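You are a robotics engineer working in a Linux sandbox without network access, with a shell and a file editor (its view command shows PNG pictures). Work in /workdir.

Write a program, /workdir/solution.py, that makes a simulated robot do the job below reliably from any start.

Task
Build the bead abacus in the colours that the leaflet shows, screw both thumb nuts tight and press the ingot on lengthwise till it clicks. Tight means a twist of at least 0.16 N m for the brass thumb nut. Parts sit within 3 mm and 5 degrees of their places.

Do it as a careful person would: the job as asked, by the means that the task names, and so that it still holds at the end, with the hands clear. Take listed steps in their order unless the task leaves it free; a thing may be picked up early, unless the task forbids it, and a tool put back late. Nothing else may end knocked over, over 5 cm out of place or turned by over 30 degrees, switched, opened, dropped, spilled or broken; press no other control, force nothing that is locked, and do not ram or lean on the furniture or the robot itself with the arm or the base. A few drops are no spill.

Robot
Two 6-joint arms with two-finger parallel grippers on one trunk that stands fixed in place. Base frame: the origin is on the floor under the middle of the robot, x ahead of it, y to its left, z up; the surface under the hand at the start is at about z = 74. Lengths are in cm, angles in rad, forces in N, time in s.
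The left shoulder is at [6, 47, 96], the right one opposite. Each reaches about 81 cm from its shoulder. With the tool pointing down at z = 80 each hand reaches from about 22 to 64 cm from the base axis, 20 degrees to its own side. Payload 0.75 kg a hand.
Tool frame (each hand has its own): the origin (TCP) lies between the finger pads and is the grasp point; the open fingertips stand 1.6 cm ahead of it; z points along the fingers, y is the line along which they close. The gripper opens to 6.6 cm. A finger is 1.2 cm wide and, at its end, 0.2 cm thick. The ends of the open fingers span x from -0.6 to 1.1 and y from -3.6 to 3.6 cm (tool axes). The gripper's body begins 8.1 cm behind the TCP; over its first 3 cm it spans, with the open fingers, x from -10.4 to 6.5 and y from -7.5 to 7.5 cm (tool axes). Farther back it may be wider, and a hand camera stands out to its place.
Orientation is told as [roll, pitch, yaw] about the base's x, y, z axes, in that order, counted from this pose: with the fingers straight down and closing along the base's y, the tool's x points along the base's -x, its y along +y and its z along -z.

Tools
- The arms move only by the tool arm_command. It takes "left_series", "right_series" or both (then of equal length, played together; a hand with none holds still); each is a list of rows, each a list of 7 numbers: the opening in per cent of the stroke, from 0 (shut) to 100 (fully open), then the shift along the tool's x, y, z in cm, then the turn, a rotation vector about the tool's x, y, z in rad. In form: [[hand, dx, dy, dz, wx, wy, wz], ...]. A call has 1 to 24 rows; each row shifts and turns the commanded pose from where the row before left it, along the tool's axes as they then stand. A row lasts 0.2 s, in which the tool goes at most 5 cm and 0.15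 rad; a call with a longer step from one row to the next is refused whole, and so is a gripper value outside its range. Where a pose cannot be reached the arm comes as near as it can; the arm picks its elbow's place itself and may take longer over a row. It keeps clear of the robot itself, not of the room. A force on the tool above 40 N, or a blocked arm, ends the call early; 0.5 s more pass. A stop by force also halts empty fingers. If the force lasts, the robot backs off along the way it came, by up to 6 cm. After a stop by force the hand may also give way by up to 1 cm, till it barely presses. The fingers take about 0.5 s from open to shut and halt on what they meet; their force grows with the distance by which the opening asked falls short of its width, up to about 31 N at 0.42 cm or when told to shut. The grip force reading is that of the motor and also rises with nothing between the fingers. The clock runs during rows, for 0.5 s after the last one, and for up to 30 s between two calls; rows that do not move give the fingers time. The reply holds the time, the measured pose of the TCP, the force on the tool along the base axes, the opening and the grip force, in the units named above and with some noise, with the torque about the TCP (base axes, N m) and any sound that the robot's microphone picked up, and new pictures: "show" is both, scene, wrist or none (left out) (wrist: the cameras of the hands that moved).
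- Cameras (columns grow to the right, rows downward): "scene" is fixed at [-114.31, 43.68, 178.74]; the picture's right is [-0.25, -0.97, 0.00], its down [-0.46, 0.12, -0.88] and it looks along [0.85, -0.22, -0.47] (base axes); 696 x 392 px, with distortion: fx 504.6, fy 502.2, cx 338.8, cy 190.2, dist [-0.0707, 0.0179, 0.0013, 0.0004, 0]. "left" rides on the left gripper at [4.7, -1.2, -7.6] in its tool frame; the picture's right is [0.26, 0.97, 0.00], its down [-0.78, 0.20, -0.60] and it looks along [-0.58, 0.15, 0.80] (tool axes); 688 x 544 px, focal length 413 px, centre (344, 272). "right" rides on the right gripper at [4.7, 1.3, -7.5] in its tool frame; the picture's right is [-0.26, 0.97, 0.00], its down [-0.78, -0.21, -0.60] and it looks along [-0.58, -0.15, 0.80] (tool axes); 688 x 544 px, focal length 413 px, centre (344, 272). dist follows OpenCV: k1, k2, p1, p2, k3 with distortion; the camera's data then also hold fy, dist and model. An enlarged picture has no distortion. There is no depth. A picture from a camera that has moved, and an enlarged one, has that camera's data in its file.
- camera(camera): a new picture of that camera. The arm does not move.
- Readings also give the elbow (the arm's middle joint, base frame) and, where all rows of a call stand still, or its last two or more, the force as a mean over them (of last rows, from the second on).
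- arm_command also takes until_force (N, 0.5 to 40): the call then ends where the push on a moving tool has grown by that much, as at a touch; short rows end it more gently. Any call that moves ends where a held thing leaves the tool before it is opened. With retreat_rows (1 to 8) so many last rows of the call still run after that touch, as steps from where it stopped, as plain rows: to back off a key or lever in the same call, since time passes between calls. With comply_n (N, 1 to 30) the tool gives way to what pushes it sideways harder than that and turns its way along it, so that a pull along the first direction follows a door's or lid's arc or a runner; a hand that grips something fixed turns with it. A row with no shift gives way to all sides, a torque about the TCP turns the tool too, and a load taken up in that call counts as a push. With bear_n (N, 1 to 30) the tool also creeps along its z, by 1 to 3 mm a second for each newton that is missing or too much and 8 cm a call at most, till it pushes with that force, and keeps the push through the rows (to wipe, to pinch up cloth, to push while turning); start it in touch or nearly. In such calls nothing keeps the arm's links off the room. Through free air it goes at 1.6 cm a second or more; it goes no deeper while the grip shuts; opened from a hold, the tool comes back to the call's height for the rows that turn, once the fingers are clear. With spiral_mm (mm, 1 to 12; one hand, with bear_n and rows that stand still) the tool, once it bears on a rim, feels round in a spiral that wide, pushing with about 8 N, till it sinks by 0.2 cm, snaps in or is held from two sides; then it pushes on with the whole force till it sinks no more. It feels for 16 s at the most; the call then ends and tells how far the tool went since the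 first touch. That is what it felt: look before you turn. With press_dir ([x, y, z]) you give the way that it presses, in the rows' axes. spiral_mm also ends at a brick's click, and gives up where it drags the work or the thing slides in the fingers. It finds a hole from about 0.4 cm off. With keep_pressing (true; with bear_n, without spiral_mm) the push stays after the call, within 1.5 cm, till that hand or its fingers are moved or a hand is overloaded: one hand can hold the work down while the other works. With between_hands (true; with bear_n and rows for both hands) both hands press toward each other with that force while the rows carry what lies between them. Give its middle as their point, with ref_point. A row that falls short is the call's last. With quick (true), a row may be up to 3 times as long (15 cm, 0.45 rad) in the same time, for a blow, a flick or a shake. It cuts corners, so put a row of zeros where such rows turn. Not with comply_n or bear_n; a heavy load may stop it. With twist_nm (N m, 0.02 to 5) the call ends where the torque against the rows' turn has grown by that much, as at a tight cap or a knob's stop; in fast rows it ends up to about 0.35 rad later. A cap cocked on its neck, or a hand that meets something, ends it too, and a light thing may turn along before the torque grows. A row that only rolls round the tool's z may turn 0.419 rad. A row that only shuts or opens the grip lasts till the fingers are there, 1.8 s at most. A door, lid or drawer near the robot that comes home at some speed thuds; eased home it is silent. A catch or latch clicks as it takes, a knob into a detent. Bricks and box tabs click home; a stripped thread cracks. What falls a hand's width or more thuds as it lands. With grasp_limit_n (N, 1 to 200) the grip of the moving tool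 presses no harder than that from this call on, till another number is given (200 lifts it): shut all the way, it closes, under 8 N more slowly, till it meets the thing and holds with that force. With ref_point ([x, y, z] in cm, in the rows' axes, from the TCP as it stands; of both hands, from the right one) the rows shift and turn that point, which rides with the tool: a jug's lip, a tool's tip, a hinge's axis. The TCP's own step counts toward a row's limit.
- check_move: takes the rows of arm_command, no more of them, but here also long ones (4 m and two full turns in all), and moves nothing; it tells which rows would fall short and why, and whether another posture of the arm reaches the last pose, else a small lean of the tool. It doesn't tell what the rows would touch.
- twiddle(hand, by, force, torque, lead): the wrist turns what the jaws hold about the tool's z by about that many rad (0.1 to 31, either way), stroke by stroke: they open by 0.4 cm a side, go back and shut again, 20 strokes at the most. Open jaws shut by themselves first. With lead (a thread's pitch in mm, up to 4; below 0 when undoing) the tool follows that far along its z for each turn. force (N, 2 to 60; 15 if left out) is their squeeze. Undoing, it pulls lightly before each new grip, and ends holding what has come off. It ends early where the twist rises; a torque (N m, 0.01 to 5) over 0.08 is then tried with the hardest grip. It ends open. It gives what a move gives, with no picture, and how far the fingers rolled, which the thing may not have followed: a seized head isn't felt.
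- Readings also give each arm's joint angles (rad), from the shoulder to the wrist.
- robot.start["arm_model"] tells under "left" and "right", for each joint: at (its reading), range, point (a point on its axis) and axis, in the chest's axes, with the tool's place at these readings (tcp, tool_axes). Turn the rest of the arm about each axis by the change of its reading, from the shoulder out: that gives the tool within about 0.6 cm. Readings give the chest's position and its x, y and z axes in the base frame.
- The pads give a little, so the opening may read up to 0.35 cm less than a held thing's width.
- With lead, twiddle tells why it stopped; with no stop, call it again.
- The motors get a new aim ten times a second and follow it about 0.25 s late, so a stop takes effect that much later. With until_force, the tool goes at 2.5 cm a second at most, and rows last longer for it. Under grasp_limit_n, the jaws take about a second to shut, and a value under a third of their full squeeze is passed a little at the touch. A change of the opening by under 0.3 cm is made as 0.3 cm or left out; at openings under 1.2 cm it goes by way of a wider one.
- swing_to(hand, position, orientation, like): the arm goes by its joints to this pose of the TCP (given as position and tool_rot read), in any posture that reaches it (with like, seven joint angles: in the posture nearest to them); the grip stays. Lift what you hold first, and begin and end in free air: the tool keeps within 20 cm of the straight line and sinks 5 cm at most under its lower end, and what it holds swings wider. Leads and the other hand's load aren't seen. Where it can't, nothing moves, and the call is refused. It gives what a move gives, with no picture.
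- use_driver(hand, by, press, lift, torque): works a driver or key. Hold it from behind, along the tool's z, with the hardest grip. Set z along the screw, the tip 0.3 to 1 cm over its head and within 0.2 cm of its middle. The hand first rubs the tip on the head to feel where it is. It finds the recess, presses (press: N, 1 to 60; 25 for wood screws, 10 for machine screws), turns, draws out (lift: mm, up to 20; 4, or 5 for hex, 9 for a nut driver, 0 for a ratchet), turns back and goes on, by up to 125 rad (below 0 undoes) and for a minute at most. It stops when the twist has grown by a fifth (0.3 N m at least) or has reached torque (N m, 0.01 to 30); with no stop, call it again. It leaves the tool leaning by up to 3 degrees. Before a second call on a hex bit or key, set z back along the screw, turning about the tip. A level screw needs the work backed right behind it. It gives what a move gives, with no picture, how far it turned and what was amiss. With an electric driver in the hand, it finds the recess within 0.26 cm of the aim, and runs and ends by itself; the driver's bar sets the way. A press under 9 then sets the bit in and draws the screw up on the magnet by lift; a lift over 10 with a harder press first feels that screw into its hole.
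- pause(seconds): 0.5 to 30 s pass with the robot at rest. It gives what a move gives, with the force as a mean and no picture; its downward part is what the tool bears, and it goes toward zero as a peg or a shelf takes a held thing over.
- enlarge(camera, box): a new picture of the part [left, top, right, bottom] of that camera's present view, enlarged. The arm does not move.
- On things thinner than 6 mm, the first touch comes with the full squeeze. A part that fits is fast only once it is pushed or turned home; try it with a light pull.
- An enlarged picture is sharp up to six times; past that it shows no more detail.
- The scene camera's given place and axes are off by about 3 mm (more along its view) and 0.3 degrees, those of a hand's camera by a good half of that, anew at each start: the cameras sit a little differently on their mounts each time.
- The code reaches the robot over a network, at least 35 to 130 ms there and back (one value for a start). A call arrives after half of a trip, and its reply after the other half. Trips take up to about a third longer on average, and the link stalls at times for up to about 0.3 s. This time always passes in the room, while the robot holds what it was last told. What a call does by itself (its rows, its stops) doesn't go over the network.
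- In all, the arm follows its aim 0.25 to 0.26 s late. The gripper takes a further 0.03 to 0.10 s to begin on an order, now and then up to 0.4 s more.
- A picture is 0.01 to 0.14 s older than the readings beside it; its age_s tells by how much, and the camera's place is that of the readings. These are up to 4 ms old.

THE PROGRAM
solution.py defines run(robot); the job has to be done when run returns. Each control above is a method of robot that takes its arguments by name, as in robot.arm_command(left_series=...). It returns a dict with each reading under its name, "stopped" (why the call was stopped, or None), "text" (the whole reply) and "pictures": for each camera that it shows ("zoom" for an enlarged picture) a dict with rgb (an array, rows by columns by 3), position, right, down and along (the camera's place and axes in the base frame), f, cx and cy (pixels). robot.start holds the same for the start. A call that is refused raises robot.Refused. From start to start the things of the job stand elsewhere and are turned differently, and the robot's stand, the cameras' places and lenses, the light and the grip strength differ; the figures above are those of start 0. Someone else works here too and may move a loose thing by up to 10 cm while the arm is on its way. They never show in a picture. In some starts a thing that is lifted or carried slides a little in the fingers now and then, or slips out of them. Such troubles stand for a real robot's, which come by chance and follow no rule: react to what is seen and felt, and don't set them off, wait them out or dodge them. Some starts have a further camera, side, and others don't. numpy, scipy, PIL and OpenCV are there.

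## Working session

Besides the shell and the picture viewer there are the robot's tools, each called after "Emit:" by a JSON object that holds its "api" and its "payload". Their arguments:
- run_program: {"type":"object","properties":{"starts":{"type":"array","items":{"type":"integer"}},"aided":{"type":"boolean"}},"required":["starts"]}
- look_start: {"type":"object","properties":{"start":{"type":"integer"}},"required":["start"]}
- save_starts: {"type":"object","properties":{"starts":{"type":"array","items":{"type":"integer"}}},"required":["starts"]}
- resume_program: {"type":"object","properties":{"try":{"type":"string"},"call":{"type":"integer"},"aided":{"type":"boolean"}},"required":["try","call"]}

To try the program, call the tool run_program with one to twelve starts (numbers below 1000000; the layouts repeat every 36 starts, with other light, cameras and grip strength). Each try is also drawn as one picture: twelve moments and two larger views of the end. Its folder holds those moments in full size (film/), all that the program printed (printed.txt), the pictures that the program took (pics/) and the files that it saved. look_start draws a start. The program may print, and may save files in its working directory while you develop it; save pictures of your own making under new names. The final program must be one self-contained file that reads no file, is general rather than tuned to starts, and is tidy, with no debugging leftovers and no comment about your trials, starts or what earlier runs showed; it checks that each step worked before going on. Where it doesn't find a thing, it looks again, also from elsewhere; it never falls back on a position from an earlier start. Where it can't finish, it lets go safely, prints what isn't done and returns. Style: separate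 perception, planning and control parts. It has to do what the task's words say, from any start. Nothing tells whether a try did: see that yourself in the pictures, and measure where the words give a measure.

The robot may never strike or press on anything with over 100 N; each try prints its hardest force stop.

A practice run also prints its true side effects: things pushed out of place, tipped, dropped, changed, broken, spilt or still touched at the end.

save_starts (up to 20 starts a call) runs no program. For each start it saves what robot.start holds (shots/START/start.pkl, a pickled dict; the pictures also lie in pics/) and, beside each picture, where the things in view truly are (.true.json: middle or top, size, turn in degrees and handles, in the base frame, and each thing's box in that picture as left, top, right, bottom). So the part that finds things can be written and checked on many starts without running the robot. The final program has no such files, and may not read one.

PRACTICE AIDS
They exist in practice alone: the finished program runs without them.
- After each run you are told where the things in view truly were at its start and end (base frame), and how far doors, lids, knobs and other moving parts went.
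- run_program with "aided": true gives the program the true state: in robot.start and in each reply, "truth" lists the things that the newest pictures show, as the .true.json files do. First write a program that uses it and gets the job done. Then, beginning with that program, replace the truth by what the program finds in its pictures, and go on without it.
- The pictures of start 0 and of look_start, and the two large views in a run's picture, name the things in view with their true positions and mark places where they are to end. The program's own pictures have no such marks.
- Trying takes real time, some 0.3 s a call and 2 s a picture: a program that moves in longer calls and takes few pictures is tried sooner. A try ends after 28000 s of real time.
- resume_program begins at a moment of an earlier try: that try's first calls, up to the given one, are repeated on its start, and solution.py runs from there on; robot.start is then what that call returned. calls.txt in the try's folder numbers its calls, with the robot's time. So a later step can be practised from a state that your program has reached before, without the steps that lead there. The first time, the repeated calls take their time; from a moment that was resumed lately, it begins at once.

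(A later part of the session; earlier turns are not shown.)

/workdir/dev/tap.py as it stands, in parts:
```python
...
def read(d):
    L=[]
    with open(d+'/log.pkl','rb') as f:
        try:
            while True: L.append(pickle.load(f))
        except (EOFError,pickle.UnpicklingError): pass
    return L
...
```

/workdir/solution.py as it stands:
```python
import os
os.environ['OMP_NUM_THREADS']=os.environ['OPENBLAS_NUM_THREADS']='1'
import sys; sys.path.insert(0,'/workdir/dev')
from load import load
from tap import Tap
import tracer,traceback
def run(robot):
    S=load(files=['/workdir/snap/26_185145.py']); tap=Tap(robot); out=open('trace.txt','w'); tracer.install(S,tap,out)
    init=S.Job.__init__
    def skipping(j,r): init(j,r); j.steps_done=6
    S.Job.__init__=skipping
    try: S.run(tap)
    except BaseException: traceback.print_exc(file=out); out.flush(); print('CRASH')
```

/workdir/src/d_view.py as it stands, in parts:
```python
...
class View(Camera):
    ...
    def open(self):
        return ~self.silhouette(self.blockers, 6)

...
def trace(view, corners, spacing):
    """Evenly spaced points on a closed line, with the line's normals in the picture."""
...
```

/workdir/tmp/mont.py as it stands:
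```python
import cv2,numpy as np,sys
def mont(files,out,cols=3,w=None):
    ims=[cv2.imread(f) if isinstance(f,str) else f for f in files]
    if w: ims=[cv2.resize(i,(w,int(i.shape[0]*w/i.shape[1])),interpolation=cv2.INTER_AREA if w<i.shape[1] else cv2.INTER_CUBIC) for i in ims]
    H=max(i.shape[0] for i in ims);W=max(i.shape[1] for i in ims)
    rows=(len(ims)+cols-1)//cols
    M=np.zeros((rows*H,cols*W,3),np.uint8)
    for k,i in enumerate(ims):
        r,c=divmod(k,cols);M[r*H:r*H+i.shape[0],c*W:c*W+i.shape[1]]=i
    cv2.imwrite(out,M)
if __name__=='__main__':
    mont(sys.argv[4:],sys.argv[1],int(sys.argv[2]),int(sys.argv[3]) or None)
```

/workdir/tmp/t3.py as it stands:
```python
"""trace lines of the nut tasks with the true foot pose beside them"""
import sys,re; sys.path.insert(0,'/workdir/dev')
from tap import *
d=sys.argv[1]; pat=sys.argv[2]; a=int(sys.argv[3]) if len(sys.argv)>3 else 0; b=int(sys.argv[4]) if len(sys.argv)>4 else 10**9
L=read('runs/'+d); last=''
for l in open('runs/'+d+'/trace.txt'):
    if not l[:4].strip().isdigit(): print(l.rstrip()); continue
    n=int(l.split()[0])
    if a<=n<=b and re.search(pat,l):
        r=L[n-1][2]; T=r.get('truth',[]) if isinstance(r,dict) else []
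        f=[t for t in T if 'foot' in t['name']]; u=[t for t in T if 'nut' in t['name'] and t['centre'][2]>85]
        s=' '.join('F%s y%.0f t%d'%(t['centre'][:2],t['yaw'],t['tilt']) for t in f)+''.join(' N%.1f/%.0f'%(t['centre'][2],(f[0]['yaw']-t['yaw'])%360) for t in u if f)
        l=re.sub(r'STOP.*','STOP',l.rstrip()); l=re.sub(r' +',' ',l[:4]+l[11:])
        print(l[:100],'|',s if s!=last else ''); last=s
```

```bash
cd /workdir && python3 tmp/t3.py 022_start2 'TASK.*(nut|ingot)|CAUGHT|MISS|TIGHT|SETBACK|NOTE|snap|roll|grip' | awk '/TASK.*nut/{f=1} f' | head -120
```

```text
 160 TASK right nut [35.1 -6.9] tilt 0 cost 1.9 slot [-8.3 16.6] | F[26.6, 0.0] y-100 t0
 165 grip w 2.27 | 
 175 roll 0.700 at -1.176 tw 0.12 F 10.1 w 2.27 [25.14 -8.04 93.17] | F[26.5, -0.2] y-100 t0
 179 CAUGHT rise 0.42 | F[26.6, -0.6] y-98 t2
 184 grip w 2.95 | F[26.7, -0.8] y-99 t0
 185 roll 3.000 at 1.824 tw 0.13 F 6.3 w 2.27 [25.66 -8.85 93.11] | 
 186 roll 0.776 at 2.599 tw 0.10 F 4.3 w 2.25 [25.55 -8.87 93.07] | 
 189 roll -2.264 at 0.348 tw -0.11 F 0.4 w 3.65 [25.26 -8.67 92.92] | 
 191 roll -3.148 at -2.798 tw -0.11 F 0.2 w 3.65 [25.25 -8.64 92.88] | 
 194 grip w 2.20 | 
 195 roll 3.000 at 0.164 tw 0.10 F -0.5 w 2.20 [25.54 -8.86 93.06] | 
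 196 roll 2.436 at 2.597 tw 0.10 F -0.1 w 2.20 [25.59 -8.82 93.05] | F[26.7, -0.9] y-99 t0
 199 roll -2.258 at 0.360 tw -0.07 F -0.2 w 3.70 [25.66 -8.70 93.07] | 
 201 roll -3.160 at -2.808 tw -0.04 F -1.2 w 3.70 [25.70 -8.69 93.09] | 
 206 grip w 2.17 | 
 207 roll 3.000 at 0.187 tw 0.12 F 0.3 w 2.17 [25.56 -8.97 93.11] | F[26.7, -0.9] y-98 t0
 208 roll 2.413 at 2.607 tw 0.05 F -1.0 w 2.17 [25.58 -8.80 93.08] | F[26.7, -0.9] y-99 t0
 210 roll -2.265 at 0.350 tw -0.05 F -0.6 w 3.67 [25.58 -8.86 93.13] | F[26.7, -0.9] y-98 t0
 212 roll -3.150 at -2.798 tw -0.08 F -0.8 w 3.67 [25.70 -8.91 93.14] | 
 215 grip w 2.17 | F[26.6, -0.9] y-98 t0
 216 roll 3.000 at 0.188 tw 0.08 F 2.0 w 2.17 [25.52 -9.03 92.81] | F[26.7, -0.9] y-98 t0
 217 roll 2.412 at 2.595 tw 0.12 F 1.3 w 2.17 [25.57 -8.81 92.75] | 
 220 roll -2.251 at 0.349 tw -0.07 F -1.4 w 3.67 [25.69 -8.84 92.68] | 
 222 roll -3.149 at -2.801 tw -0.06 F 1.2 w 3.67 [25.74 -8.75 92.68] | 
 227 grip w 2.23 | 
 228 roll 3.000 at 0.185 tw 0.11 F 0.2 w 2.20 [25.59 -9.01 92.64] | 
 229 roll 2.415 at 2.601 tw 0.11 F 0.1 w 2.20 [25.55 -8.85 92.60] | 
 231 roll -2.260 at 0.354 tw -0.07 F -0.5 w 3.70 [25.60 -8.84 92.57] | 
 233 roll -3.154 at -2.803 tw -0.07 F -1.3 w 3.70 [25.60 -8.95 92.59] | 
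 235 grip w 2.25 | 
 236 roll 3.000 at 0.189 tw 0.13 F 1.4 w 2.23 [25.52 -9.04 92.59] | 
 237 roll 2.411 at 2.595 tw 0.16 F -0.3 w 2.23 [25.51 -8.76 92.54] | F[26.6, -0.9] y-98 t0
 238 roll 0.200 at 2.792 tw 0.11 F 1.1 w 2.23 [25.54 -8.75 92.53] | 
 238 TIGHTEN 0.09 | 
 241 roll -2.450 at 0.346 tw -0.06 F -0.6 w 3.73 [25.56 -8.87 92.52] | 
 243 roll -3.146 at -2.801 tw -0.06 F 0.0 w 3.73 [25.65 -8.89 92.55] | 
 245 grip w 2.17 | 
 246 roll 0.450 at -2.361 tw 0.12 F 0.4 w 2.17 [25.63 -8.88 92.55] | 
 247 roll 0.450 at -1.915 tw 0.11 F -0.9 w 2.17 [25.65 -8.92 92.55] | 
 248 roll 0.450 at -1.468 tw 0.10 F 3.7 w 2.17 [25.63 -8.95 92.54] | 
 249 roll 0.450 at -1.017 tw 0.11 F 0.7 w 2.17 [25.62 -8.99 92.54] | 
 250 roll 0.450 at -0.564 tw 0.11 F 3.0 w 2.17 [25.60 -9.03 92.54] | 
 251 roll 0.450 at -0.120 tw 0.11 F 0.1 w 2.17 [25.55 -9.03 92.54] | 
 252 roll 0.450 at 0.341 tw 0.10 F 1.2 w 2.17 [25.50 -9.00 92.53] | F[26.7, -0.9] y-98 t0
 253 roll 0.450 at 0.791 tw 0.06 F 1.4 w 2.17 [25.48 -8.96 92.52] | 
 254 roll 0.450 at 1.238 tw 0.11 F -0.5 w 2.17 [25.46 -8.91 92.53] | 
 255 roll 0.450 at 1.683 tw 0.13 F 1.0 w 2.17 [25.48 -8.86 92.52] | 
 256 roll 0.450 at 2.135 tw 0.11 F -0.1 w 2.17 [25.51 -8.79 92.50] | 
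 257 roll 0.450 at 2.588 tw 0.08 F 0.9 w 2.17 [25.54 -8.77 92.49] | F[26.6, -0.9] y-98 t0
 259 roll -2.246 at 0.357 tw -0.06 F 0.2 w 3.67 [25.56 -8.95 92.51] | 
 261 roll -3.157 at -2.798 tw -0.06 F 0.4 w 3.67 [25.65 -8.87 92.52] | 
 263 grip w 2.23 | 
 264 roll 0.450 at -2.363 tw 0.08 F 0.3 w 2.23 [25.67 -8.88 92.52] | 
 265 roll 0.450 at -1.916 tw 0.17 F 0.2 w 2.23 [25.67 -8.93 92.51] | 
 266 roll 0.200 at -1.721 tw 0.17 F 0.3 w 2.23 [25.67 -8.94 92.51] | 
 267 roll 0.200 at -1.517 tw 0.17 F -0.7 w 2.23 [25.66 -8.96 92.51] | 
 268 roll 0.200 at -1.322 tw 0.19 F 1.2 w 2.23 [25.66 -8.97 92.51] | 
 268 TIGHTEN 0.12 | 
 271 roll 1.662 at 0.335 tw 0.06 F -0.1 w 3.73 [25.70 -8.92 92.53] | 
 273 roll -3.135 at -2.793 tw -0.06 F 0.7 w 3.73 [25.63 -8.90 92.53] | 
 281 grip w 2.27 | 
 282 roll 0.450 at -2.361 tw 0.27 F -0.5 w 2.27 [25.57 -8.90 92.56] | F[26.6, -0.9] y-99 t0
 283 roll 0.200 at -2.157 tw 0.22 F 2.1 w 2.27 [25.56 -8.91 92.56] | 
 284 roll 0.200 at -1.957 tw 0.29 F 0.4 w 2.27 [25.56 -8.92 92.56] | 
 285 roll 0.200 at -1.760 tw 0.32 F 1.3 w 2.30 [25.56 -8.95 92.55] | 
 285 TIGHTEN 0.26 | 
 297 TASK left nut [37.2 36.7] tilt 0 cost 4.0 slot [8.3 16.6] | 
 302 grip w 2.30 | F[26.6, -0.9] y-99 t0 N91.7/143
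 314 roll 0.700 at -0.246 tw 0.07 F 6.9 w 2.30 [28.22 7.26 93.42] | F[26.6, -1.0] y-99 t0
 318 CAUGHT rise 0.65 | F[26.6, -0.6] y-99 t2 N93.0/39 N91.7/143
 323 grip w 2.95 | F[26.8, -0.4] y-100 t1 N92.3/37 N91.7/143
 324 roll 2.835 at 2.590 tw 0.12 F 4.5 w 2.30 [28.72 7.78 93.39] | F[26.8, -0.4] y-100 t1 N92.3/198 N91.7/143
 327 roll -2.249 at 0.350 tw -0.05 F -1.0 w 3.70 [28.75 7.74 93.42] | F[26.8, -0.4] y-100 t1 N92.3/199 N91.7/143
 329 roll -3.150 at -2.808 tw -0.05 F -0.3 w 3.70 [28.74 7.68 93.48] | F[26.8, -0.4] y-100 t1 N92.3/198 N91.7/143
 334 grip w 2.27 | 
 335 roll 3.000 at 0.183 tw 0.07 F 0.0 w 2.25 [28.56 7.77 93.54] | F[26.7, -0.4] y-99 t1 N92.2/9 N91.7/144
 336 roll 2.417 at 2.595 tw 0.11 F 0.2 w 2.25 [28.55 7.89 93.53] | F[26.8, -0.4] y-99 t1 N92.2/146 N91.7/144
 339 roll -2.258 at 0.341 tw -0.06 F -0.8 w 3.75 [28.61 7.88 93.58] | F[26.7, -0.4] y-99 t1 N92.2/146 N91.7/144
 341 roll -3.141 at -2.801 tw -0.06 F -1.3 w 3.75 [28.65 7.87 93.61] | 
 344 grip w 2.20 | 
 345 roll 3.000 at 0.182 tw 0.08 F 0.0 w 2.20 [28.48 7.84 93.60] | F[26.7, -0.3] y-99 t1 N92.2/316 N91.7/144
 346 roll 2.418 at 2.601 tw 0.10 F -0.2 w 2.17 [28.49 7.90 93.61] | F[26.7, -0.3] y-99 t1 N92.1/94 N91.7/144
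 349 roll -2.257 at 0.355 tw -0.07 F -0.6 w 3.67 [28.56 7.96 93.60] | F[26.7, -0.3] y-99 t0 N92.1/94 N91.7/144
 351 roll -3.155 at -2.814 tw -0.04 F -0.8 w 3.67 [28.62 8.07 93.65] | 
 355 grip w 2.17 | 
 356 roll 3.000 at 0.181 tw 0.07 F 0.1 w 2.17 [28.10 7.83 93.52] | F[26.5, -0.2] y-98 t0 N92.0/267 N91.7/144
 357 roll 2.419 at 2.606 tw 0.08 F 0.3 w 2.17 [28.02 8.13 93.51] | F[26.5, -0.2] y-99 t0 N92.0/45 N91.7/143
 359 roll -2.264 at 0.353 tw -0.05 F -1.8 w 3.67 [28.19 8.27 93.58] | 
 361 roll -3.153 at -2.804 tw -0.04 F -1.8 w 3.67 [28.19 8.28 93.62] | 
 365 grip w 2.20 | 
 366 roll 3.000 at 0.193 tw 0.11 F 2.2 w 2.20 [28.15 7.98 93.26] | F[26.5, -0.2] y-99 t0 N91.9/216 N91.7/143
 367 roll 2.407 at 2.598 tw 0.10 F 1.5 w 2.20 [28.12 8.04 93.23] | F[26.5, -0.2] y-99 t0 N91.9/355 N91.7/143
 369 roll -2.261 at 0.353 tw -0.06 F -0.1 w 3.70 [28.16 8.09 93.22] | 
 371 roll -3.153 at -2.801 tw -0.04 F 0.1 w 3.70 [28.16 8.07 93.21] | 
 373 grip w 2.25 | 
 374 roll 3.000 at 0.189 tw 0.07 F 0.9 w 2.25 [28.15 7.97 93.18] | F[26.5, -0.2] y-98 t0 N91.9/167 N91.7/144
 375 roll 2.411 at 2.596 tw 0.10 F -0.2 w 2.23 [28.10 8.04 93.16] | F[26.5, -0.2] y-99 t0 N91.8/305 N91.7/143
 377 roll -2.260 at 0.351 tw -0.05 F -0.9 w 3.73 [28.07 8.12 93.15] | 
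 379 roll -3.151 at -2.795 tw -0.08 F 0.8 w 3.73 [28.10 8.08 93.16] | 
 382 grip w 2.27 | F[26.6, -0.2] y-99 t0 N91.8/305 N91.7/143
 383 roll 2.093 at -0.724 tw 0.10 F -1.3 w 2.27 [28.25 7.98 93.13] | F[26.6, -0.2] y-99 t0 N91.8/64 N91.7/143
 384 roll 0.450 at -0.269 tw 0.06 F -0.4 w 2.27 [28.23 7.95 93.12] | F[26.5, -0.2] y-99 t0 N91.8/90 N91.7/143
 385 roll 0.450 at 0.188 tw 0.09 F 0.8 w 2.27 [28.17 7.94 93.12] | F[26.5, -0.2] y-99 t0 N91.8/116 N91.7/143
 386 roll 0.450 at 0.632 tw 0.10 F -1.0 w 2.27 [28.15 7.93 93.12] | F[26.6, -0.2] y-99 t0 N91.8/142 N91.7/143
 387 roll 0.450 at 1.089 tw 0.11 F 0.2 w 2.27 [28.14 7.94 93.11] | F[26.6, -0.2] y-99 t0 N91.8/168 N91.7/143
 388 roll 0.450 at 1.530 tw 0.12 F -0.2 w 2.27 [28.13 7.96 93.11] | F[26.6, -0.2] y-99 t0 N91.7/193 N91.7/143
 389 roll 0.450 at 1.979 tw 0.12 F 0.8 w 2.27 [28.12 7.99 93.11] | F[26.6, -0.2] y-99 t0 N91.7/219 N91.7/143
 390 roll 0.450 at 2.435 tw 0.08 F 0.2 w 2.27 [28.12 8.03 93.08] | F[26.6, -0.2] y-99 t0 N91.7/246 N91.7/143
 391 roll 0.165 at 2.592 tw 0.09 F 1.1 w 2.27 [28.15 8.04 93.08] | F[26.6, -0.2] y-99 t0 N91.7/255 N91.7/143
 393 roll -2.258 at 0.354 tw -0.03 F -0.1 w 3.67 [28.23 8.05 93.10] | 
 395 roll -3.154 at -2.800 tw -0.08 F 0.3 w 3.67 [28.28 7.98 93.09] | 
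 398 grip w 2.30 | F[26.6, -0.3] y-99 t0 N91.7/254 N91.7/143
 399 roll 0.450 at -2.362 tw 0.09 F -0.5 w 2.30 [28.29 8.08 93.11] | F[26.6, -0.3] y-99 t0 N91.7/280 N91.7/143
 400 roll 0.450 at -1.916 tw 0.10 F 0.5 w 2.30 [28.30 8.06 93.07] | F[26.6, -0.3] y-99 t0 N91.7/305 N91.7/143
 401 roll 0.450 at -1.467 tw 0.07 F -0.6 w 2.30 [28.31 8.03 93.07] | F[26.6, -0.3] y-99 t0 N91.7/331 N91.7/143
 402 roll 0.450 at -1.021 tw 0.11 F 0.3 w 2.30 [28.29 7.99 93.07] | F[26.6, -0.3] y-99 t0 N91.7/357 N91.7/143
 403 roll 0.450 at -0.570 tw 0.18 F 0.2 w 2.30 [28.28 7.96 93.07] | F[26.6, -0.3] y-99 t0 N91.7/22 N91.7/143
 404 roll 0.200 at -0.364 tw 0.15 F -0.4 w 2.30 [28.26 7.95 93.06] | F[26.6, -0.3] y-99 t0 N91.7/34 N91.7/143
 405 roll 0.200 at -0.165 tw 0.17 F -0.2 w 2.30 [28.25 7.94 93.06] | F[26.6, -0.3] y-99 t0 N91.7/45 N91.7/143
 406 roll 0.200 at 0.031 tw 0.21 F -0.2 w 2.30 [28.24 7.95 93.05] | F[26.6, -0.3] y-99 t0 N91.7/56 N91.7/143
```

```bash
cd /workdir && for s in 6 11; do echo == $s; n=$(grep -m1 'SETBACK' runs/022_start$s/trace.txt | awk '{print $1}'); python3 tmp/t3.py 022_start$s '.' $((n-32)) $((n+12)); done
```

```text
== 6
 261 travel [38 0 80] err [-0.1 0.2 0.3] 7.8s | F[26.7, -1.1] y-89 t0
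 267 travel [30 -45 104] err [0.1 0.1 0.1] 4.4s | 
 267 TASK left nut [38.0 0.0] tilt 0 cost 3.8 slot [8.3 16.6] | 
 268 travel [38 0 82] err [-0.2 -0.2 0.2] 4.6s | 
 269 part nut sup 0.62 n 56 x9 [0.02 0.02 -0.00][-0.0 0.0 -0.0] | 
 271 settle in 1 [-0.14 0.10 0.02] | 
 272 aim off 0.12 in 1 lean 0.3 | 
 273 grip w 2.27 | 
 274 held sup 0.84 n 63 [-0.20 0.08 1.95] d[-0.09 0.08 -0.10][0.1 0.2 0.0] | 
 276 travel [26 2 100] err [0.1 0.0 -0.0] 4.2s | 
 277 held sup 0.81 n 63 [-0.17 0.03 2.00] d[0.03 -0.05 0.05][-0.2 0.4 0.1] | 
 277 foot sup 0.95 n 372 [0.07 -0.07 0.10][-0.2 -0.2 0.1] -true[-0.06 -0.04 0.10] | 
 279 settle in 1 [-0.01 -0.02 0.09] | 
 280 held sup 0.79 n 63 [-0.14 0.05 1.98] d[0.03 0.02 -0.02][-0.1 0.2 0.0] | 
 280 foot sup 0.96 n 303 [0.04 -0.09 0.11][-0.4 -0.1 -0.1] -true[-0.08 -0.04 0.11] | 
 282 aim off 0.08 in 2 lean 0.7 | 
 283 sink 1.07 -> [0.26 0.01 -0.68] F 4.1 | 
 284 roll 0.700 at -0.444 tw 0.09 F 4.7 w 2.24 [26.54 7.11 93.21] | 
 286 sink -0.70 -> [-0.03 0.04 0.04] F -6.2 | F[26.7, -1.0] y-89 t0
 287 sink -1.00 -> [-0.03 0.06 0.21] F -6.7 | F[26.6, -0.9] y-89 t1
 288 sink -1.30 -> [0.01 -0.06 0.56] F -6.3 | F[26.7, -0.7] y-88 t3
 289 MISS loose rise 0.74 | 
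 290 thread MISS | F[26.5, 0.0] y-86 t6
 291 travel [30 8 98] err [-0.2 0.1 -0.2] 1.6s | F[28.9, 3.2] y-83 t20
 292 held sup 0.72 n 61 x9 [-0.11 0.08 1.90] d[0.03 0.02 -0.08][-0.0 1.0 -0.0] | 
 292 foot sup 0.36 n 266 x47 NONE | 
 292 !!!! SETBACK in fit : the foot isn't where it was | 
 294 !!!! SETBACK in travel : the left arm was stopped in row 10 (left hand): the force on the tool  | F[33.9, 2.5] y-65 t61
 297 travel [30 45 104] err [-0.1 -0.0 0.7] 4.0s | F[38.3, -4.2] y125 t90
== 11
 155 held sup 0.93 n 170 [0.11 0.08 2.03] d[-0.01 0.01 -0.03][-0.1 -0.0 0.1] | F[27.5, 0.3] y-92 t0
 155 aim off 0.04 in 0 lean 10.3 | 
 156 sink 1.85 -> [-0.06 -0.10 -1.66] F 1.1 | F[27.4, 0.3] y-92 t0
 157 held sup 0.93 n 171 [0.15 0.08 2.02] d[0.04 -0.00 -0.00][-0.2 -0.0 -0.0] | 
 157 thread depth 0.82 | 
 158 aim off 0.05 in 0 lean 9.8 | F[27.5, 0.3] y-92 t0
 161 travel [19 -2 107] err [-0.1 -0.1 0.1] 3.1s | 
 162 foot sup 0.99 n 471 [-0.03 0.04 -0.19][0.1 0.3 0.2] -true[-0.68 -0.12 -0.19] | 
 162 mounted rail sup 1.00 n 218 [0.03 0.02 0.03][0.0 -0.0 -0.0] | 
 162 SEEN 1 of 1 seated 1 | 
 162 SEEN 0 of 0 seated 0 | 
 163 travel [30 -45 104] err [-0.1 0.1 0.1] 4.2s | 
 163 TASK left nut [33.9 16.1] tilt 0 cost 3.7 slot [8.3 16.6] | 
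 164 travel [34 16 82] err [-0.2 0.1 -0.2] 3.1s | 
 165 part nut sup 0.55 n 56 x9 [0.07 -0.09 -0.01][-0.0 0.0 -0.0] | 
 167 settle in 1 [-0.13 -0.09 -0.03] | 
 168 aim off 0.12 in 1 lean 0.8 | 
 169 grip w 2.29 | 
 170 held sup 0.78 n 64 [-0.28 0.04 2.07] d[-0.16 0.04 0.06][-0.1 -0.9 -0.0] | 
 173 travel [27 3 100] err [-0.2 -0.0 -0.0] 6.1s | 
 174 held sup 0.79 n 63 [-0.15 0.02 2.07] d[0.13 -0.02 0.01][-0.1 -0.3 -0.0] | 
 174 foot sup 0.96 n 372 [0.08 0.06 -0.26][0.0 -0.5 -0.3] -true[-0.63 -0.08 -0.26] | 
 176 settle in 1 [-0.09 -0.02 -0.04] | 
 177 held sup 0.83 n 63 [-0.16 0.00 2.03] d[-0.01 -0.02 -0.05][-0.1 -0.1 -0.0] | 
 177 foot sup 0.95 n 313 [0.14 -0.03 -0.28][0.1 -0.4 0.1] -true[-0.61 -0.13 -0.28] | 
 178 aim off 0.05 in 1 lean 0.7 | 
 179 sink 1.00 -> [0.06 0.01 -0.44] F 6.9 | F[27.4, 0.3] y-92 t0
 180 roll 0.700 at -0.333 tw 0.08 F 8.3 w 2.29 [27.13 8.43 93.10] | 
 182 sink -0.70 -> [-0.05 0.00 0.03] F -6.7 | 
 183 sink -1.00 -> [0.01 -0.07 0.28] F -5.6 | F[27.4, 0.4] y-91 t1
 184 MISS loose rise 0.28 | 
 185 thread MISS | F[27.1, 1.2] y-90 t5
 186 travel [27 5 97] err [-0.2 -0.0 -0.0] 2.6s | F[28.1, -1.3] y-62 t19
 187 held sup 0.75 n 65 [-0.11 -0.01 1.93] d[0.05 -0.01 -0.09][-0.0 0.6 0.0] | 
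 187 foot sup 0.17 n 418 x47 NONE | 
 187 !!!! SETBACK in fit : the foot isn't where it was | 
 189 !!!! SETBACK in travel : the left arm was stopped in row 21 (left hand): the force on the tool  | F[34.4, 12.6] y-83 t8
 192 travel [30 45 104] err [0.0 -0.4 0.3] 2.8s | F[34.6, 14.3] y-91 t0
```

```bash
cd /workdir && cat dev/tap.py | head -60; cat dev/load.py; cat dev/replay.py; ls runs/022_start11 | head; ls runs/022_start11/pics | wc -l
```

```text
"""dev only: logs every call; can replay a logged try first"""
import pickle,cv2,os,numpy as np,time
class Refused(Exception): pass
def read(d):
    L=[]
    with open(d+'/log.pkl','rb') as f:
        try:
            while True: L.append(pickle.load(f))
        except (EOFError,pickle.UnpicklingError): pass
    return L
def fill(r):
    r=dict(r); r['pictures']={c:dict(p,rgb=cv2.imread(p['file'])[...,::-1].copy()) for c,p in r['pictures'].items()}; return r
class End(BaseException): pass
class Tap:
    def __init__(s,robot,replay=None,upto=10**9,log=True):
        s.robot=robot; s.n=0; s.Refused=robot.Refused if robot else Refused; s.old=read(replay)[:upto+1] if replay else []; s.f=open('log.pkl','wb') if log else None; s.last=None; s.diverged=None
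        s.start=s._do('start',{})
    def _do(s,name,k):
        if s.n<len(s.old):
            e=s.old[s.n]
            if e[0]!=name: raise End(f'replay diverged at {s.n}: {e[0]} vs {name}')
            r=e[2] if isinstance(e[2],str) else fill(e[2])
        elif s.robot is None: raise End('log ended')
        else:
            try: r=s.robot.start if name=='start' else getattr(s.robot,name)(**k)
            except s.Refused as x: r=str(x)
            d=r
            if not isinstance(r,str):
                d=dict(r); d['pictures']={}
                for c,p in r['pictures'].items():
                    fn=os.path.abspath(f'im{s.n:04d}_{c}.png'); cv2.imwrite(fn,p['rgb'][...,::-1],[cv2.IMWRITE_PNG_COMPRESSION,1]); d['pictures'][c]={**{a:b for a,b in p.items() if a!='rgb'},'file':fn}
            e=(name,k,d)
        if s.f: pickle.dump(e,s.f); s.f.flush()
        s.n+=1; s.last=r
        if isinstance(r,str): raise s.Refused(r)
        return r
    def __getattr__(s,name): return lambda **k:s._do(name,k)
import glob,types,sys,pickle,numpy as np
np.set_printoptions(precision=2,suppress=True,linewidth=170)
def source(): return '\n\n'.join(open(f).read() for f in sorted(glob.glob('/workdir/src/*.py')))
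def load(g=None,files=None):
    m=types.ModuleType('sol'); sys.modules['sol']=m
    for f in files or sorted(glob.glob('/workdir/src/*.py')): exec(compile(open(f).read(),f,'exec'),m.__dict__)
    if g is not None: g.update({k:v for k,v in m.__dict__.items() if not k.startswith('__')})
    return m
sys.path.insert(0,'/workdir/tmp')
from mont import mont
import cv2
def overlay(S,view,items,gamma=.65,crop=None,scale=1,text=''):
    im=(255*(np.clip(view.rgb,0,255)/255)**gamma).astype(np.uint8)[...,::-1].copy(); o=np.zeros(2)
    if crop is not None:
        c,r=crop; M=np.array([[scale,0,r*scale-c[0]*scale],[0,scale,r*scale-c[1]*scale]],float); im=cv2.warpAffine(im,M,(int(2*r*scale),int(2*r*scale)),flags=cv2.INTER_CUBIC); o=M[:,2]
    elif scale!=1: im=cv2.warpAffine(im,np.array([[scale,0,0],[0,scale,0.]]),tuple((view.size*scale).astype(int)))
    for it in items:
        P,N=S.visible_edges(view,it[0],it[1],it[2] if len(it)>2 else ())
        if not len(P): continue
        uv=view.project(P); m,c=S.find_edges(view,uv,N,1.)
        for p,ok in zip(uv*scale+o,(abs(m)<1.3)&(c>.03)): cv2.circle(im,tuple(np.round(p*8).astype(int)),6,(255,80,0) if ok else (255,0,255),-1,cv2.LINE_AA,3)
    cv2.putText(im,text,(3,14),0,.5,(255,255,255),1); return im
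def shapefit(S,make,x0,cases,sig=None,iters=6,sp0=3):
    """cases: (view,T,freedom,blockers,args); alternates pose fits with shape steps (joint GN via Schur)"""
    x=np.array(x0,float); x0=x.copy(); Ts=[c[1] for c in cases]; sig=np.full(len(x),.2) if sig is None else np.array(sig)
    for it in range(iters):
        H=np.diag(1/sig**2); g=-(x-x0)/sig**2; sp=max(1,sp0*.6**it); sup=[]
        for i,(v,T0,fr,bl,args) in enumerate(cases):
            sh=make(*args,*x); f=S.fit_pose(v,sh,T0,fr,start=Ts[i],blockers=bl,spread=sp); T=Ts[i]=f.pose; sup.append(f.support)
            P,N=S.visible_edges(v,sh,T,bl); uv=v.project(P); m,c=S.find_edges(v,uv,N,sp); w=.3*c**2/(c**2+.04**2)/(1+(m/sp)**2)**2
            def verts(s): return np.vstack([q.corners for q in s.solids]+list(s.rims))
            V=S.apply(T,verts(sh)); segs=[]; o=0
            for r in [q.corners for q in sh.solids]:
                h=cv2.convexHull(v.project(V[o:o+len(r)]).astype(np.float32),returnPoints=False).ravel()+o; segs+=list(zip(h,np.roll(h,-1))); o+=len(r)
            for r in sh.rims: h=np.arange(len(r))+o; segs+=list(zip(h,np.roll(h,-1))); o+=len(r)
            a,b=np.array(segs).T; D=V[b]-V[a]; t=np.clip(((P[:,None]-V[a])*D).sum(-1)/((D*D).sum(-1)+1e-12),0,1); k=np.linalg.norm(V[a]+t[...,None]*D-P[:,None],axis=-1).argmin(1); t=t[np.arange(len(P)),k][:,None]; a,b=a[k],b[k]
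            Js=[]
            for j in range(len(x)):
                y=x.copy(); y[j]+=1e-3; dV=S.apply(T,verts(make(*args,*y)))-V; Js.append(((v.project(P+dV[a]*(1-t)+dV[b]*t)-uv)*N).sum(1)/1e-3)
            arm=P-T[:3,3]; Jp=np.stack([((v.project(P+1e-4*mo)-uv)*N).sum(1)/1e-4 for mo in [np.broadcast_to(e,arm.shape) for e in np.eye(3)]+[np.cross(e,arm) for e in np.eye(3)]],1); Js=np.stack(Js,1)
            st=1/np.maximum(fr,1e-4)**2; dr=np.r_[T[:3,3]-T0[:3,3],S.rotation_vector(T[:3,:3]@T0[:3,:3].T)]
            A=(Jp.T*w)@Jp+np.diag(st); B=(Jp.T*w)@Js; gp=(Jp.T*w)@m-st*dr
            H+=(Js.T*w)@Js-B.T@np.linalg.solve(A,B); g+=(Js.T*w)@m-B.T@np.linalg.solve(A,gp)
        x+=np.linalg.solve(H,g)
    print('shape',np.round(x,3).tolist(),'sd',np.round(np.sqrt(np.diag(np.linalg.inv(H))),3).tolist(),'support %.2f'%np.mean(sup)); return x,Ts
MOUNT={'left':([4.712,-1.226,-7.635],[-.5438,-.4184,1.264]),'right':([4.701,1.2635,-7.494],[-.4482,-.5825,1.7589])}
def draw_scene(S,sc,views=None,scale=1.5):
    P=S.Plan; im=np.full(P.XY.shape[:2]+(3,),60,np.uint8); im[sc.to_edge>0]=(130,120,80)
    if views:
        pts=np.dstack([P.XY,np.full(P.XY.shape[:2],sc.table+.9)]); acc=0; n=0
        for v in views:
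            px=v.project(pts); ok=(v.inside(px)&(v.sample(np.uint8(v.open),px)>0))*(v.eye[2]-sc.table)**4/np.linalg.norm(pts-v.eye,axis=-1)**4; acc=acc+v.sample(v.rgb,px)*ok[...,None]; n=n+ok
        im=(acc/(n[...,None]+1e-9)).astype(np.uint8)[...,::-1].copy(); im[sc.to_edge==0]//=2
    for h,c in ((3.,(255,0,255)),(14.,(0,0,255))): im[sc.to_clutter[h]==0]=c
    im=cv2.resize(im[::-1,::-1],None,fx=scale,fy=scale); H,W=P.XY.shape[:2]
    px=lambda p:np.round(np.stack([W-.5-(p[...,1]+72)/P.CELL,H-.5-(p[...,0]-10)/P.CELL],-1)*scale).astype(np.int32)
    for p in sc.parts+[sc.foot]:
        cv2.polylines(im,[px(S.apply(p.pose,S.rectangle(*S.SIZE[p.kind])))],True,(255,255,255),1); cv2.putText(im,p.kind[:2],tuple(int(a) for a in px(p.xy)+[7,-5]),0,.4,(0,255,255))
    cv2.polylines(im,[px(S.apply(sc.leaflet,S.SHEET_CORNERS))],True,(0,255,0),1); return im
"""offline replay of a logged run with its own snapshot; collects the arguments of the locate_* calls"""
import sys,re,pickle,copy; sys.path.insert(0,'/workdir/dev')
from load import *
from tap import *
def collect(d,names,keep=lambda n,name,a:True):
    snap=re.search(r"files=\['(.*?)'",open(d+'/solution.py').read()).group(1); S=load(files=[snap]); tap=Tap(None,d,log=False); out=[]
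    def wrap(name):
        f=getattr(S,name)
        def g(*a,**k):
            r=f(*a,**k)
            if keep(tap.n,name,a):
                v=a[0]; rest=[]
                for x in a[1:]:
                    if isinstance(x,S.Scene): x=dict(table=x.table,leaflet=x.leaflet,foot=x.foot.pose,mounted=[(p.kind,p.pose) for p in x.mounted],parts=[(p.kind,p.pose) for p in x.parts])
                    elif isinstance(x,S.Part): x=(x.kind,x.pose)
                    elif isinstance(x,list): x=[b[1] for b in x]
                    rest.append(x)
                c,p=next(iter(tap.old[tap.n-1][2]['pictures'].items()))
                out.append(dict(n=tap.n-1,name=name,pic=p,side=c,frame=v.frame,tool=v.blockers[0][1],width=v.blockers[0][0].solids[0].corners[0,1]*2+.03,args=rest,r=r))
            return r
        setattr(S,name,g)
    for n in names: wrap(n)
    try: S.run(tap)
    except End as e: print(e)
    return out
def view_of(S,c):
    return S.View(dict(c['pic'],rgb=cv2.imread(c['pic']['file'])[...,::-1].copy()),c['frame'],[(S.finger_shape(c['width']),c['tool'])])
def scene_of(S,d):
    sc=S.Scene.__new__(S.Scene); sc.misses=[]; sc.table=d['table']; sc.leaflet=d['leaflet']; sc.foot=S.Part('foot',d['foot']); sc.mounted=[S.Part(*p) for p in d['mounted']]; sc.parts=[S.Part(*p) for p in d['parts']]; return sc
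if __name__=='__main__':
    for d in sys.argv[1:]:
        pickle.dump(collect(d,['locate_part','locate_foot','locate_held','locate_mounted']),open(d+'/cases.pkl','wb'))
calls.txt
film
film.png
im0000_left.png
im0000_right.png
im0000_scene.png
im0004_left.png
im0006_left.png
im0008_left.png
im0011_left.png
310
```

```bash
cd /workdir && cat src/d_view.py; grep -h -E "CAUGHT|MISS" runs/021_*/trace.txt runs/022_*/trace.txt | head -40
```

```text
# ---------------------------------------------------------------- perception: pictures


def camera_frame(picture):
    left, _, right = np.linalg.svd(np.stack([picture[k] for k in ("right", "down", "along")], 1))
    return pose(picture["position"], left @ right)


class Camera:
    """The lens that took a picture, set in a given pose."""

    def __init__(self, picture, frame, blockers=()):
        self.focal = picture["f"]
        self.centre = np.array([picture["cx"], picture["cy"]]) - 0.5
        self.size = np.array(picture["rgb"].shape[1::-1])
        self.frame = frame
        self.blockers = list(blockers)      # (shape, pose) of what stands in the way

    @property
    def eye(self):
        return self.frame[:3, 3]

    def project(self, points):
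        local = (points - self.eye) @ self.frame[:3, :3]
        return local[..., :2] / np.maximum(local[..., 2:], 0.5) * self.focal + self.centre

    def inside(self, pixels, border=1):
        return ((pixels >= border) & (pixels < self.size - 1 - border)).all(-1)

    def hidden(self, points, bodies, margin=0.1):
        result = np.zeros(len(points), bool)
        for shape, T in bodies:
            back = inv(T)
            eye, local = apply(back, self.eye), apply(back, points)
            for solid in shape.solids:
                result |= solid.hides(eye, local, margin)
        return result

    def silhouette(self, bodies, grow=0):
        """The pixels that these bodies take up, grown or shrunk by so many."""
        mask = np.zeros(self.size[::-1], np.uint8)
        for shape, T in bodies:
            for solid in shape.solids:
                corners = self.project(apply(T, solid.corners)).round().astype(np.int32)
                cv2.fillConvexPoly(mask, cv2.convexHull(corners), 1)
        change = cv2.dilate if grow > 0 else cv2.erode
        return change(mask, np.ones((2 * abs(grow) + 1,) * 2, np.uint8)) > 0


class View(Camera):
    """A picture with the pose of the camera that took it."""

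    def __init__(self, picture, frame, blockers=()):
        super().__init__(picture, frame, blockers)
        self.rgb = cv2.GaussianBlur(picture["rgb"].astype(np.float32), (0, 0), 0.8)

    def sample(self, image, pixels):
        """Image values at a two-dimensional array of pixel positions."""
        return cv2.remap(image, pixels.astype(np.float32), None, cv2.INTER_LINEAR,
                         borderMode=cv2.BORDER_REPLICATE)

    @cached_property
    def open(self):
        return ~self.silhouette(self.blockers, 6)

    @cached_property
    def tint(self):
        """Log red over green, blue over green, and green, less those of the table nearby."""
        red, green, blue = np.moveaxis(np.log(self.rgb + 4), -1, 0)
        colour = np.dstack([red - green, blue - green, green])
        coarse, usable = np.ascontiguousarray(colour[4::8, 4::8]), self.open[4::8, 4::8]
        teal = usable & (coarse[..., 0] < -0.1) & (coarse[..., 2] > 3.3)
        table = np.median(coarse[teal], 0) if teal.sum() > 30 else np.float32([-0.24, -0.05, 4.7])
        for blur, tolerance in ((8, [0.15, 0.1, 0.6]), (3, [0.1, 0.07, 0.3])):
            weight = (usable & (np.abs(coarse - table) < tolerance).all(-1)).astype(np.float32)
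            table = ((cv2.GaussianBlur(coarse * weight[..., None], (0, 0), blur) + 0.02 * table)
                     / (cv2.GaussianBlur(weight, (0, 0), blur)[..., None] + 0.02))
        return (colour - cv2.resize(table, tuple(self.size))).astype(np.float16)

    @cached_property
    def bare(self):
        """The pixels that show nothing but table, in light or in shadow."""
        tint = np.maximum(self.tint, [-np.inf, -np.inf, 0]).astype(np.float32)
        return norm(tint / np.float32([0.12, 0.1, 0.27]), axis=-1) < 1.15


def trace(view, corners, spacing):
    """Evenly spaced points on a closed line, with the line's normals in the picture."""
    pixels = view.project(corners)
    step = np.roll(pixels, -1, 0) - pixels
    length = norm(step, axis=1) + 1e-9
    reach = np.append(0, np.cumsum(length))
    count = int(np.clip(reach[-1] / spacing, 12, 400))
    along = (np.arange(count) + 0.5) * reach[-1] / count
    k = np.searchsorted(reach, along) - 1
    share = (along - reach[k]) / length[k]
    depth = np.maximum((corners - view.eye) @ view.frame[:3, 2], 0.5)
    share = share * depth[k] / (share * depth[k] + (1 - share) * np.roll(depth, -1)[k])
    points = corners[k] + share[:, None] * (np.roll(corners, -1, 0) - corners)[k]
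    return points, (step[:, ::-1] * [1, -1] / length[:, None])[k]


def visible_edges(view, shape, T, blockers=(), spacing=4):
    """Points on the edges of a shape that the view should show, and their normals."""
    lines = [(apply(T, rim), None) for rim in shape.rims]
    for solid in shape.solids:
        corners = apply(T, solid.corners)
        hull = cv2.convexHull(view.project(corners).astype(np.float32), returnPoints=False)
        lines.append((corners[hull.ravel()], solid))
    traces = [trace(view, corners, spacing) for corners, _ in lines]
    points, normals = (np.vstack(column) for column in zip(*traces))
    owner = np.concatenate([[i] * len(t[0]) for i, t in enumerate(traces)])
    keep = view.inside(view.project(points), 4)
    points, normals, owner = points[keep], normals[keep], owner[keep]
    hidden = view.hidden(points, view.blockers + list(blockers))
    back = inv(T)
    eye, local = apply(back, view.eye), apply(back, points)
    for i, (_, solid) in enumerate(lines):
        if solid is not None and len(shape.solids) > 1:
            hidden |= (owner != i) & solid.hides(eye, local)
    return points[~hidden], normals[~hidden]


def find_edges(view, pixels, normals, spread):
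    """Along each normal: how far off the likeliest edge lies, and its contrast."""
    offsets = np.arange(-np.ceil(2.5 * spread) - 1.5, np.ceil(2.5 * spread) + 1.6, 0.5)
    places = pixels[:, None] + normals[:, None] * offsets[:, None]
    side = normals[:, None, ::-1] * [1, -1]
    profile = sum(view.sample(view.rgb, places + shift * side) for shift in (-1.5, 0, 1.5)) / 3
    step = profile[:, 2:] - profile[:, :-2]
    step -= 0.5 * step.mean(-1, keepdims=True)
    contrast = norm(step, axis=-1) / (profile.mean((1, 2))[:, None] + 25)
    before, peak, after = contrast[:, :-2], contrast[:, 1:-1], contrast[:, 2:]
    offsets = offsets[2:-2]
    peak = peak * ((peak >= before) & (peak >= after))
    best = (np.sqrt(peak) * np.exp(-0.25 * (offsets / spread) ** 2)).argmax(1)
    before, peak, after = (a[np.arange(len(best)), best] for a in (before, peak, after))
    bend = np.minimum(before - 2 * peak + after, -1e-6)
    return offsets[best] + np.clip(0.25 * (before - after) / bend, -0.25, 0.25), peak


@dataclass
class Fit:
    pose: np.ndarray
    support: float = 0.0        # share of the expected edges that were found in place
    count: int = 0              # how many edge points were in view


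def fit_pose(view, shape, expected, freedom, start=None, blockers=(), spread=5.0, axes=np.eye(3)):
    """Moves a shape till its edges lie on those of the picture.

    `freedom` gives the likely error of `expected`: three shifts and three turns, along `axes`.
    """
    T = expected if start is None else start
    axes = np.kron(np.eye(2), axes)
    stiffness = axes / np.maximum(freedom, 1e-4) ** 2 @ axes.T
    for spread in np.append(np.geomspace(max(spread, 1.2), 1.2, 5), [1.0, 1.0]):
        points, normals = visible_edges(view, shape, T, blockers)
        if len(points) < 10:
            return Fit(T)
        pixels = view.project(points)
        miss, contrast = find_edges(view, pixels, normals, spread)
        arm = points - T[:3, 3]
        motions = [np.broadcast_to(axis, arm.shape) for axis in np.eye(3)]
        motions += [np.cross(axis, arm) for axis in np.eye(3)]
        slope = np.stack([((view.project(points + 1e-4 * motion) - pixels) * normals).sum(1) / 1e-4
                          for motion in motions], 1)
        drift = np.append(T[:3, 3] - expected[:3, 3],
                          rotation_vector(T[:3, :3] @ expected[:3, :3].T))
        trust = 0.3 * contrast**2 / (contrast**2 + 0.04**2)
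        step = np.zeros(6)
        for _ in range(4):
            weight = trust / (1 + ((miss - slope @ step) / spread) ** 2) ** 2
            step = np.linalg.solve((slope.T * weight) @ slope + stiffness,
                                   (slope.T * weight) @ miss - stiffness @ drift)
        T = pose(T[:3, 3] + step[:3], rotation(step[3:]) @ T[:3, :3])
    found = (np.abs(miss - slope @ step) < 1.3) & (contrast > 0.03)
    return Fit(T, found.mean(), len(found))
 198  344.8   CAUGHT rise 0.11
 452  781.6   CAUGHT rise 0.09
 186  333.6   CAUGHT rise 0.07
 811 1451.3   CAUGHT rise 0.08
 181  344.0   CAUGHT rise 0.04
 447  822.2   MISS loose rise 0.42
 448  824.0   thread MISS
 466  847.6   CAUGHT rise 0.42
 177  340.6   thread MISS
 215  397.9   MISS loose rise 0.65
 216  399.6   thread MISS
 232  416.5   CAUGHT rise 0.09
 466  848.1   CAUGHT rise 0.08
 143  254.8   CAUGHT rise 0.03
 185  334.5   CAUGHT rise 0.48
 353  619.1   CAUGHT rise 0.05
 184  332.5   MISS loose rise 0.28
 185  333.9   thread MISS
 179  341.7   CAUGHT rise 0.42
 318  557.3   CAUGHT rise 0.65
 145  258.3   CAUGHT rise 0.63
 289  485.3   MISS loose rise 0.74
 290  486.8   thread MISS
 152  271.7   CAUGHT rise 0.37
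 312  512.8   CAUGHT rise 0.31
```

```bash
cd /workdir && cat tmp/mont.py; cat > tmp/v1.py <<'E'
import sys,re,glob; sys.path.insert(0,'/workdir/dev')
from load import *; from tap import *
cases=[]
for d in sorted(glob.glob('runs/02[12]_*')):
    L=None
    for l in open(d+'/trace.txt'):
        if 'CAUGHT' in l or 'MISS loose' in l:
            n=int(l.split()[0]); L=L or read(d); cams=[i for i in range(n) if L[i][0]=='camera'][-2:]
            ps=[next(iter(L[i][2]['pictures'].values())) for i in cams]
            T=L[cams[1]][2].get('truth',[]); f=[t for t in T if 'foot' in t['name']]
            cases.append((d,n,l.split()[2],l.split()[-1],ps,f[0]['tilt'] if f else None))
            print(d,n,l.split()[2],l.split()[-1],'tilt',cases[-1][-1],[round(p['age_s'],2) if 'age_s' in p else None for p in ps])
pickle.dump(cases,open('tmp/pull.pkl','wb'))
ims=[]
for c in cases:
    if c[2]=='MISS':
        for p in c[4]: ims.append(cv2.imread(p['file'])[130:450,130:560])
rows=[np.hstack(ims[i:i+4]) for i in range(0,len(ims),4)]
cv2.imwrite('tmp/v.png',(255*(np.vstack(rows)/255)**.7).astype(np.uint8))
E
python3 tmp/v1.py
```

```text
import cv2,numpy as np,sys
def mont(files,out,cols=3,w=None):
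    ims=[cv2.imread(f) if isinstance(f,str) else f for f in files]
    if w: ims=[cv2.resize(i,(w,int(i.shape[0]*w/i.shape[1])),interpolation=cv2.INTER_AREA if w<i.shape[1] else cv2.INTER_CUBIC) for i in ims]
    H=max(i.shape[0] for i in ims);W=max(i.shape[1] for i in ims)
    rows=(len(ims)+cols-1)//cols
    M=np.zeros((rows*H,cols*W,3),np.uint8)
    for k,i in enumerate(ims):
        r,c=divmod(k,cols);M[r*H:r*H+i.shape[0],c*W:c*W+i.shape[1]]=i
    cv2.imwrite(out,M)
if __name__=='__main__':
    mont(sys.argv[4:],sys.argv[1],int(sys.argv[2]),int(sys.argv[3]) or None)
runs/021_start11 198 CAUGHT 0.11 tilt 0 [0.03, 0.04]
runs/021_start11 452 CAUGHT 0.09 tilt 0 [0.03, 0.05]
runs/021_start12 186 CAUGHT 0.07 tilt 0 [0.04, 0.03]
runs/021_start12 811 CAUGHT 0.08 tilt 0 [0.04, 0.05]
runs/021_start2 181 CAUGHT 0.04 tilt 0 [0.01, 0.04]
runs/021_start2 447 MISS 0.42 tilt 0 [0.03, 0.03]
runs/021_start2 466 CAUGHT 0.42 tilt 0 [0.04, 0.04]
runs/021_start4 215 MISS 0.65 tilt 0 [0.1, 0.1]
runs/021_start4 232 CAUGHT 0.09 tilt 0 [0.1, 0.12]
runs/021_start4 466 CAUGHT 0.08 tilt 0 [0.1, 0.1]
runs/021_start6 143 CAUGHT 0.03 tilt 0 [0.11, 0.12]
runs/021_start9 185 CAUGHT 0.48 tilt 2 [0.05, 0.03]
runs/021_start9 353 CAUGHT 0.05 tilt 0 [0.03, 0.06]
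runs/022_start11 184 MISS 0.28 tilt 1 [0.04, 0.05]
runs/022_start2 179 CAUGHT 0.42 tilt 2 [0.04, 0.02]
runs/022_start2 318 CAUGHT 0.65 tilt 2 [0.02, 0.04]
runs/022_start6 145 CAUGHT 0.63 tilt 2 [0.11, 0.12]
runs/022_start6 289 MISS 0.74 tilt 3 [0.14, 0.11]
runs/022_start9 152 CAUGHT 0.37 tilt 1 [0.03, 0.03]
runs/022_start9 312 CAUGHT 0.31 tilt 1 [0.02, 0.05]
```

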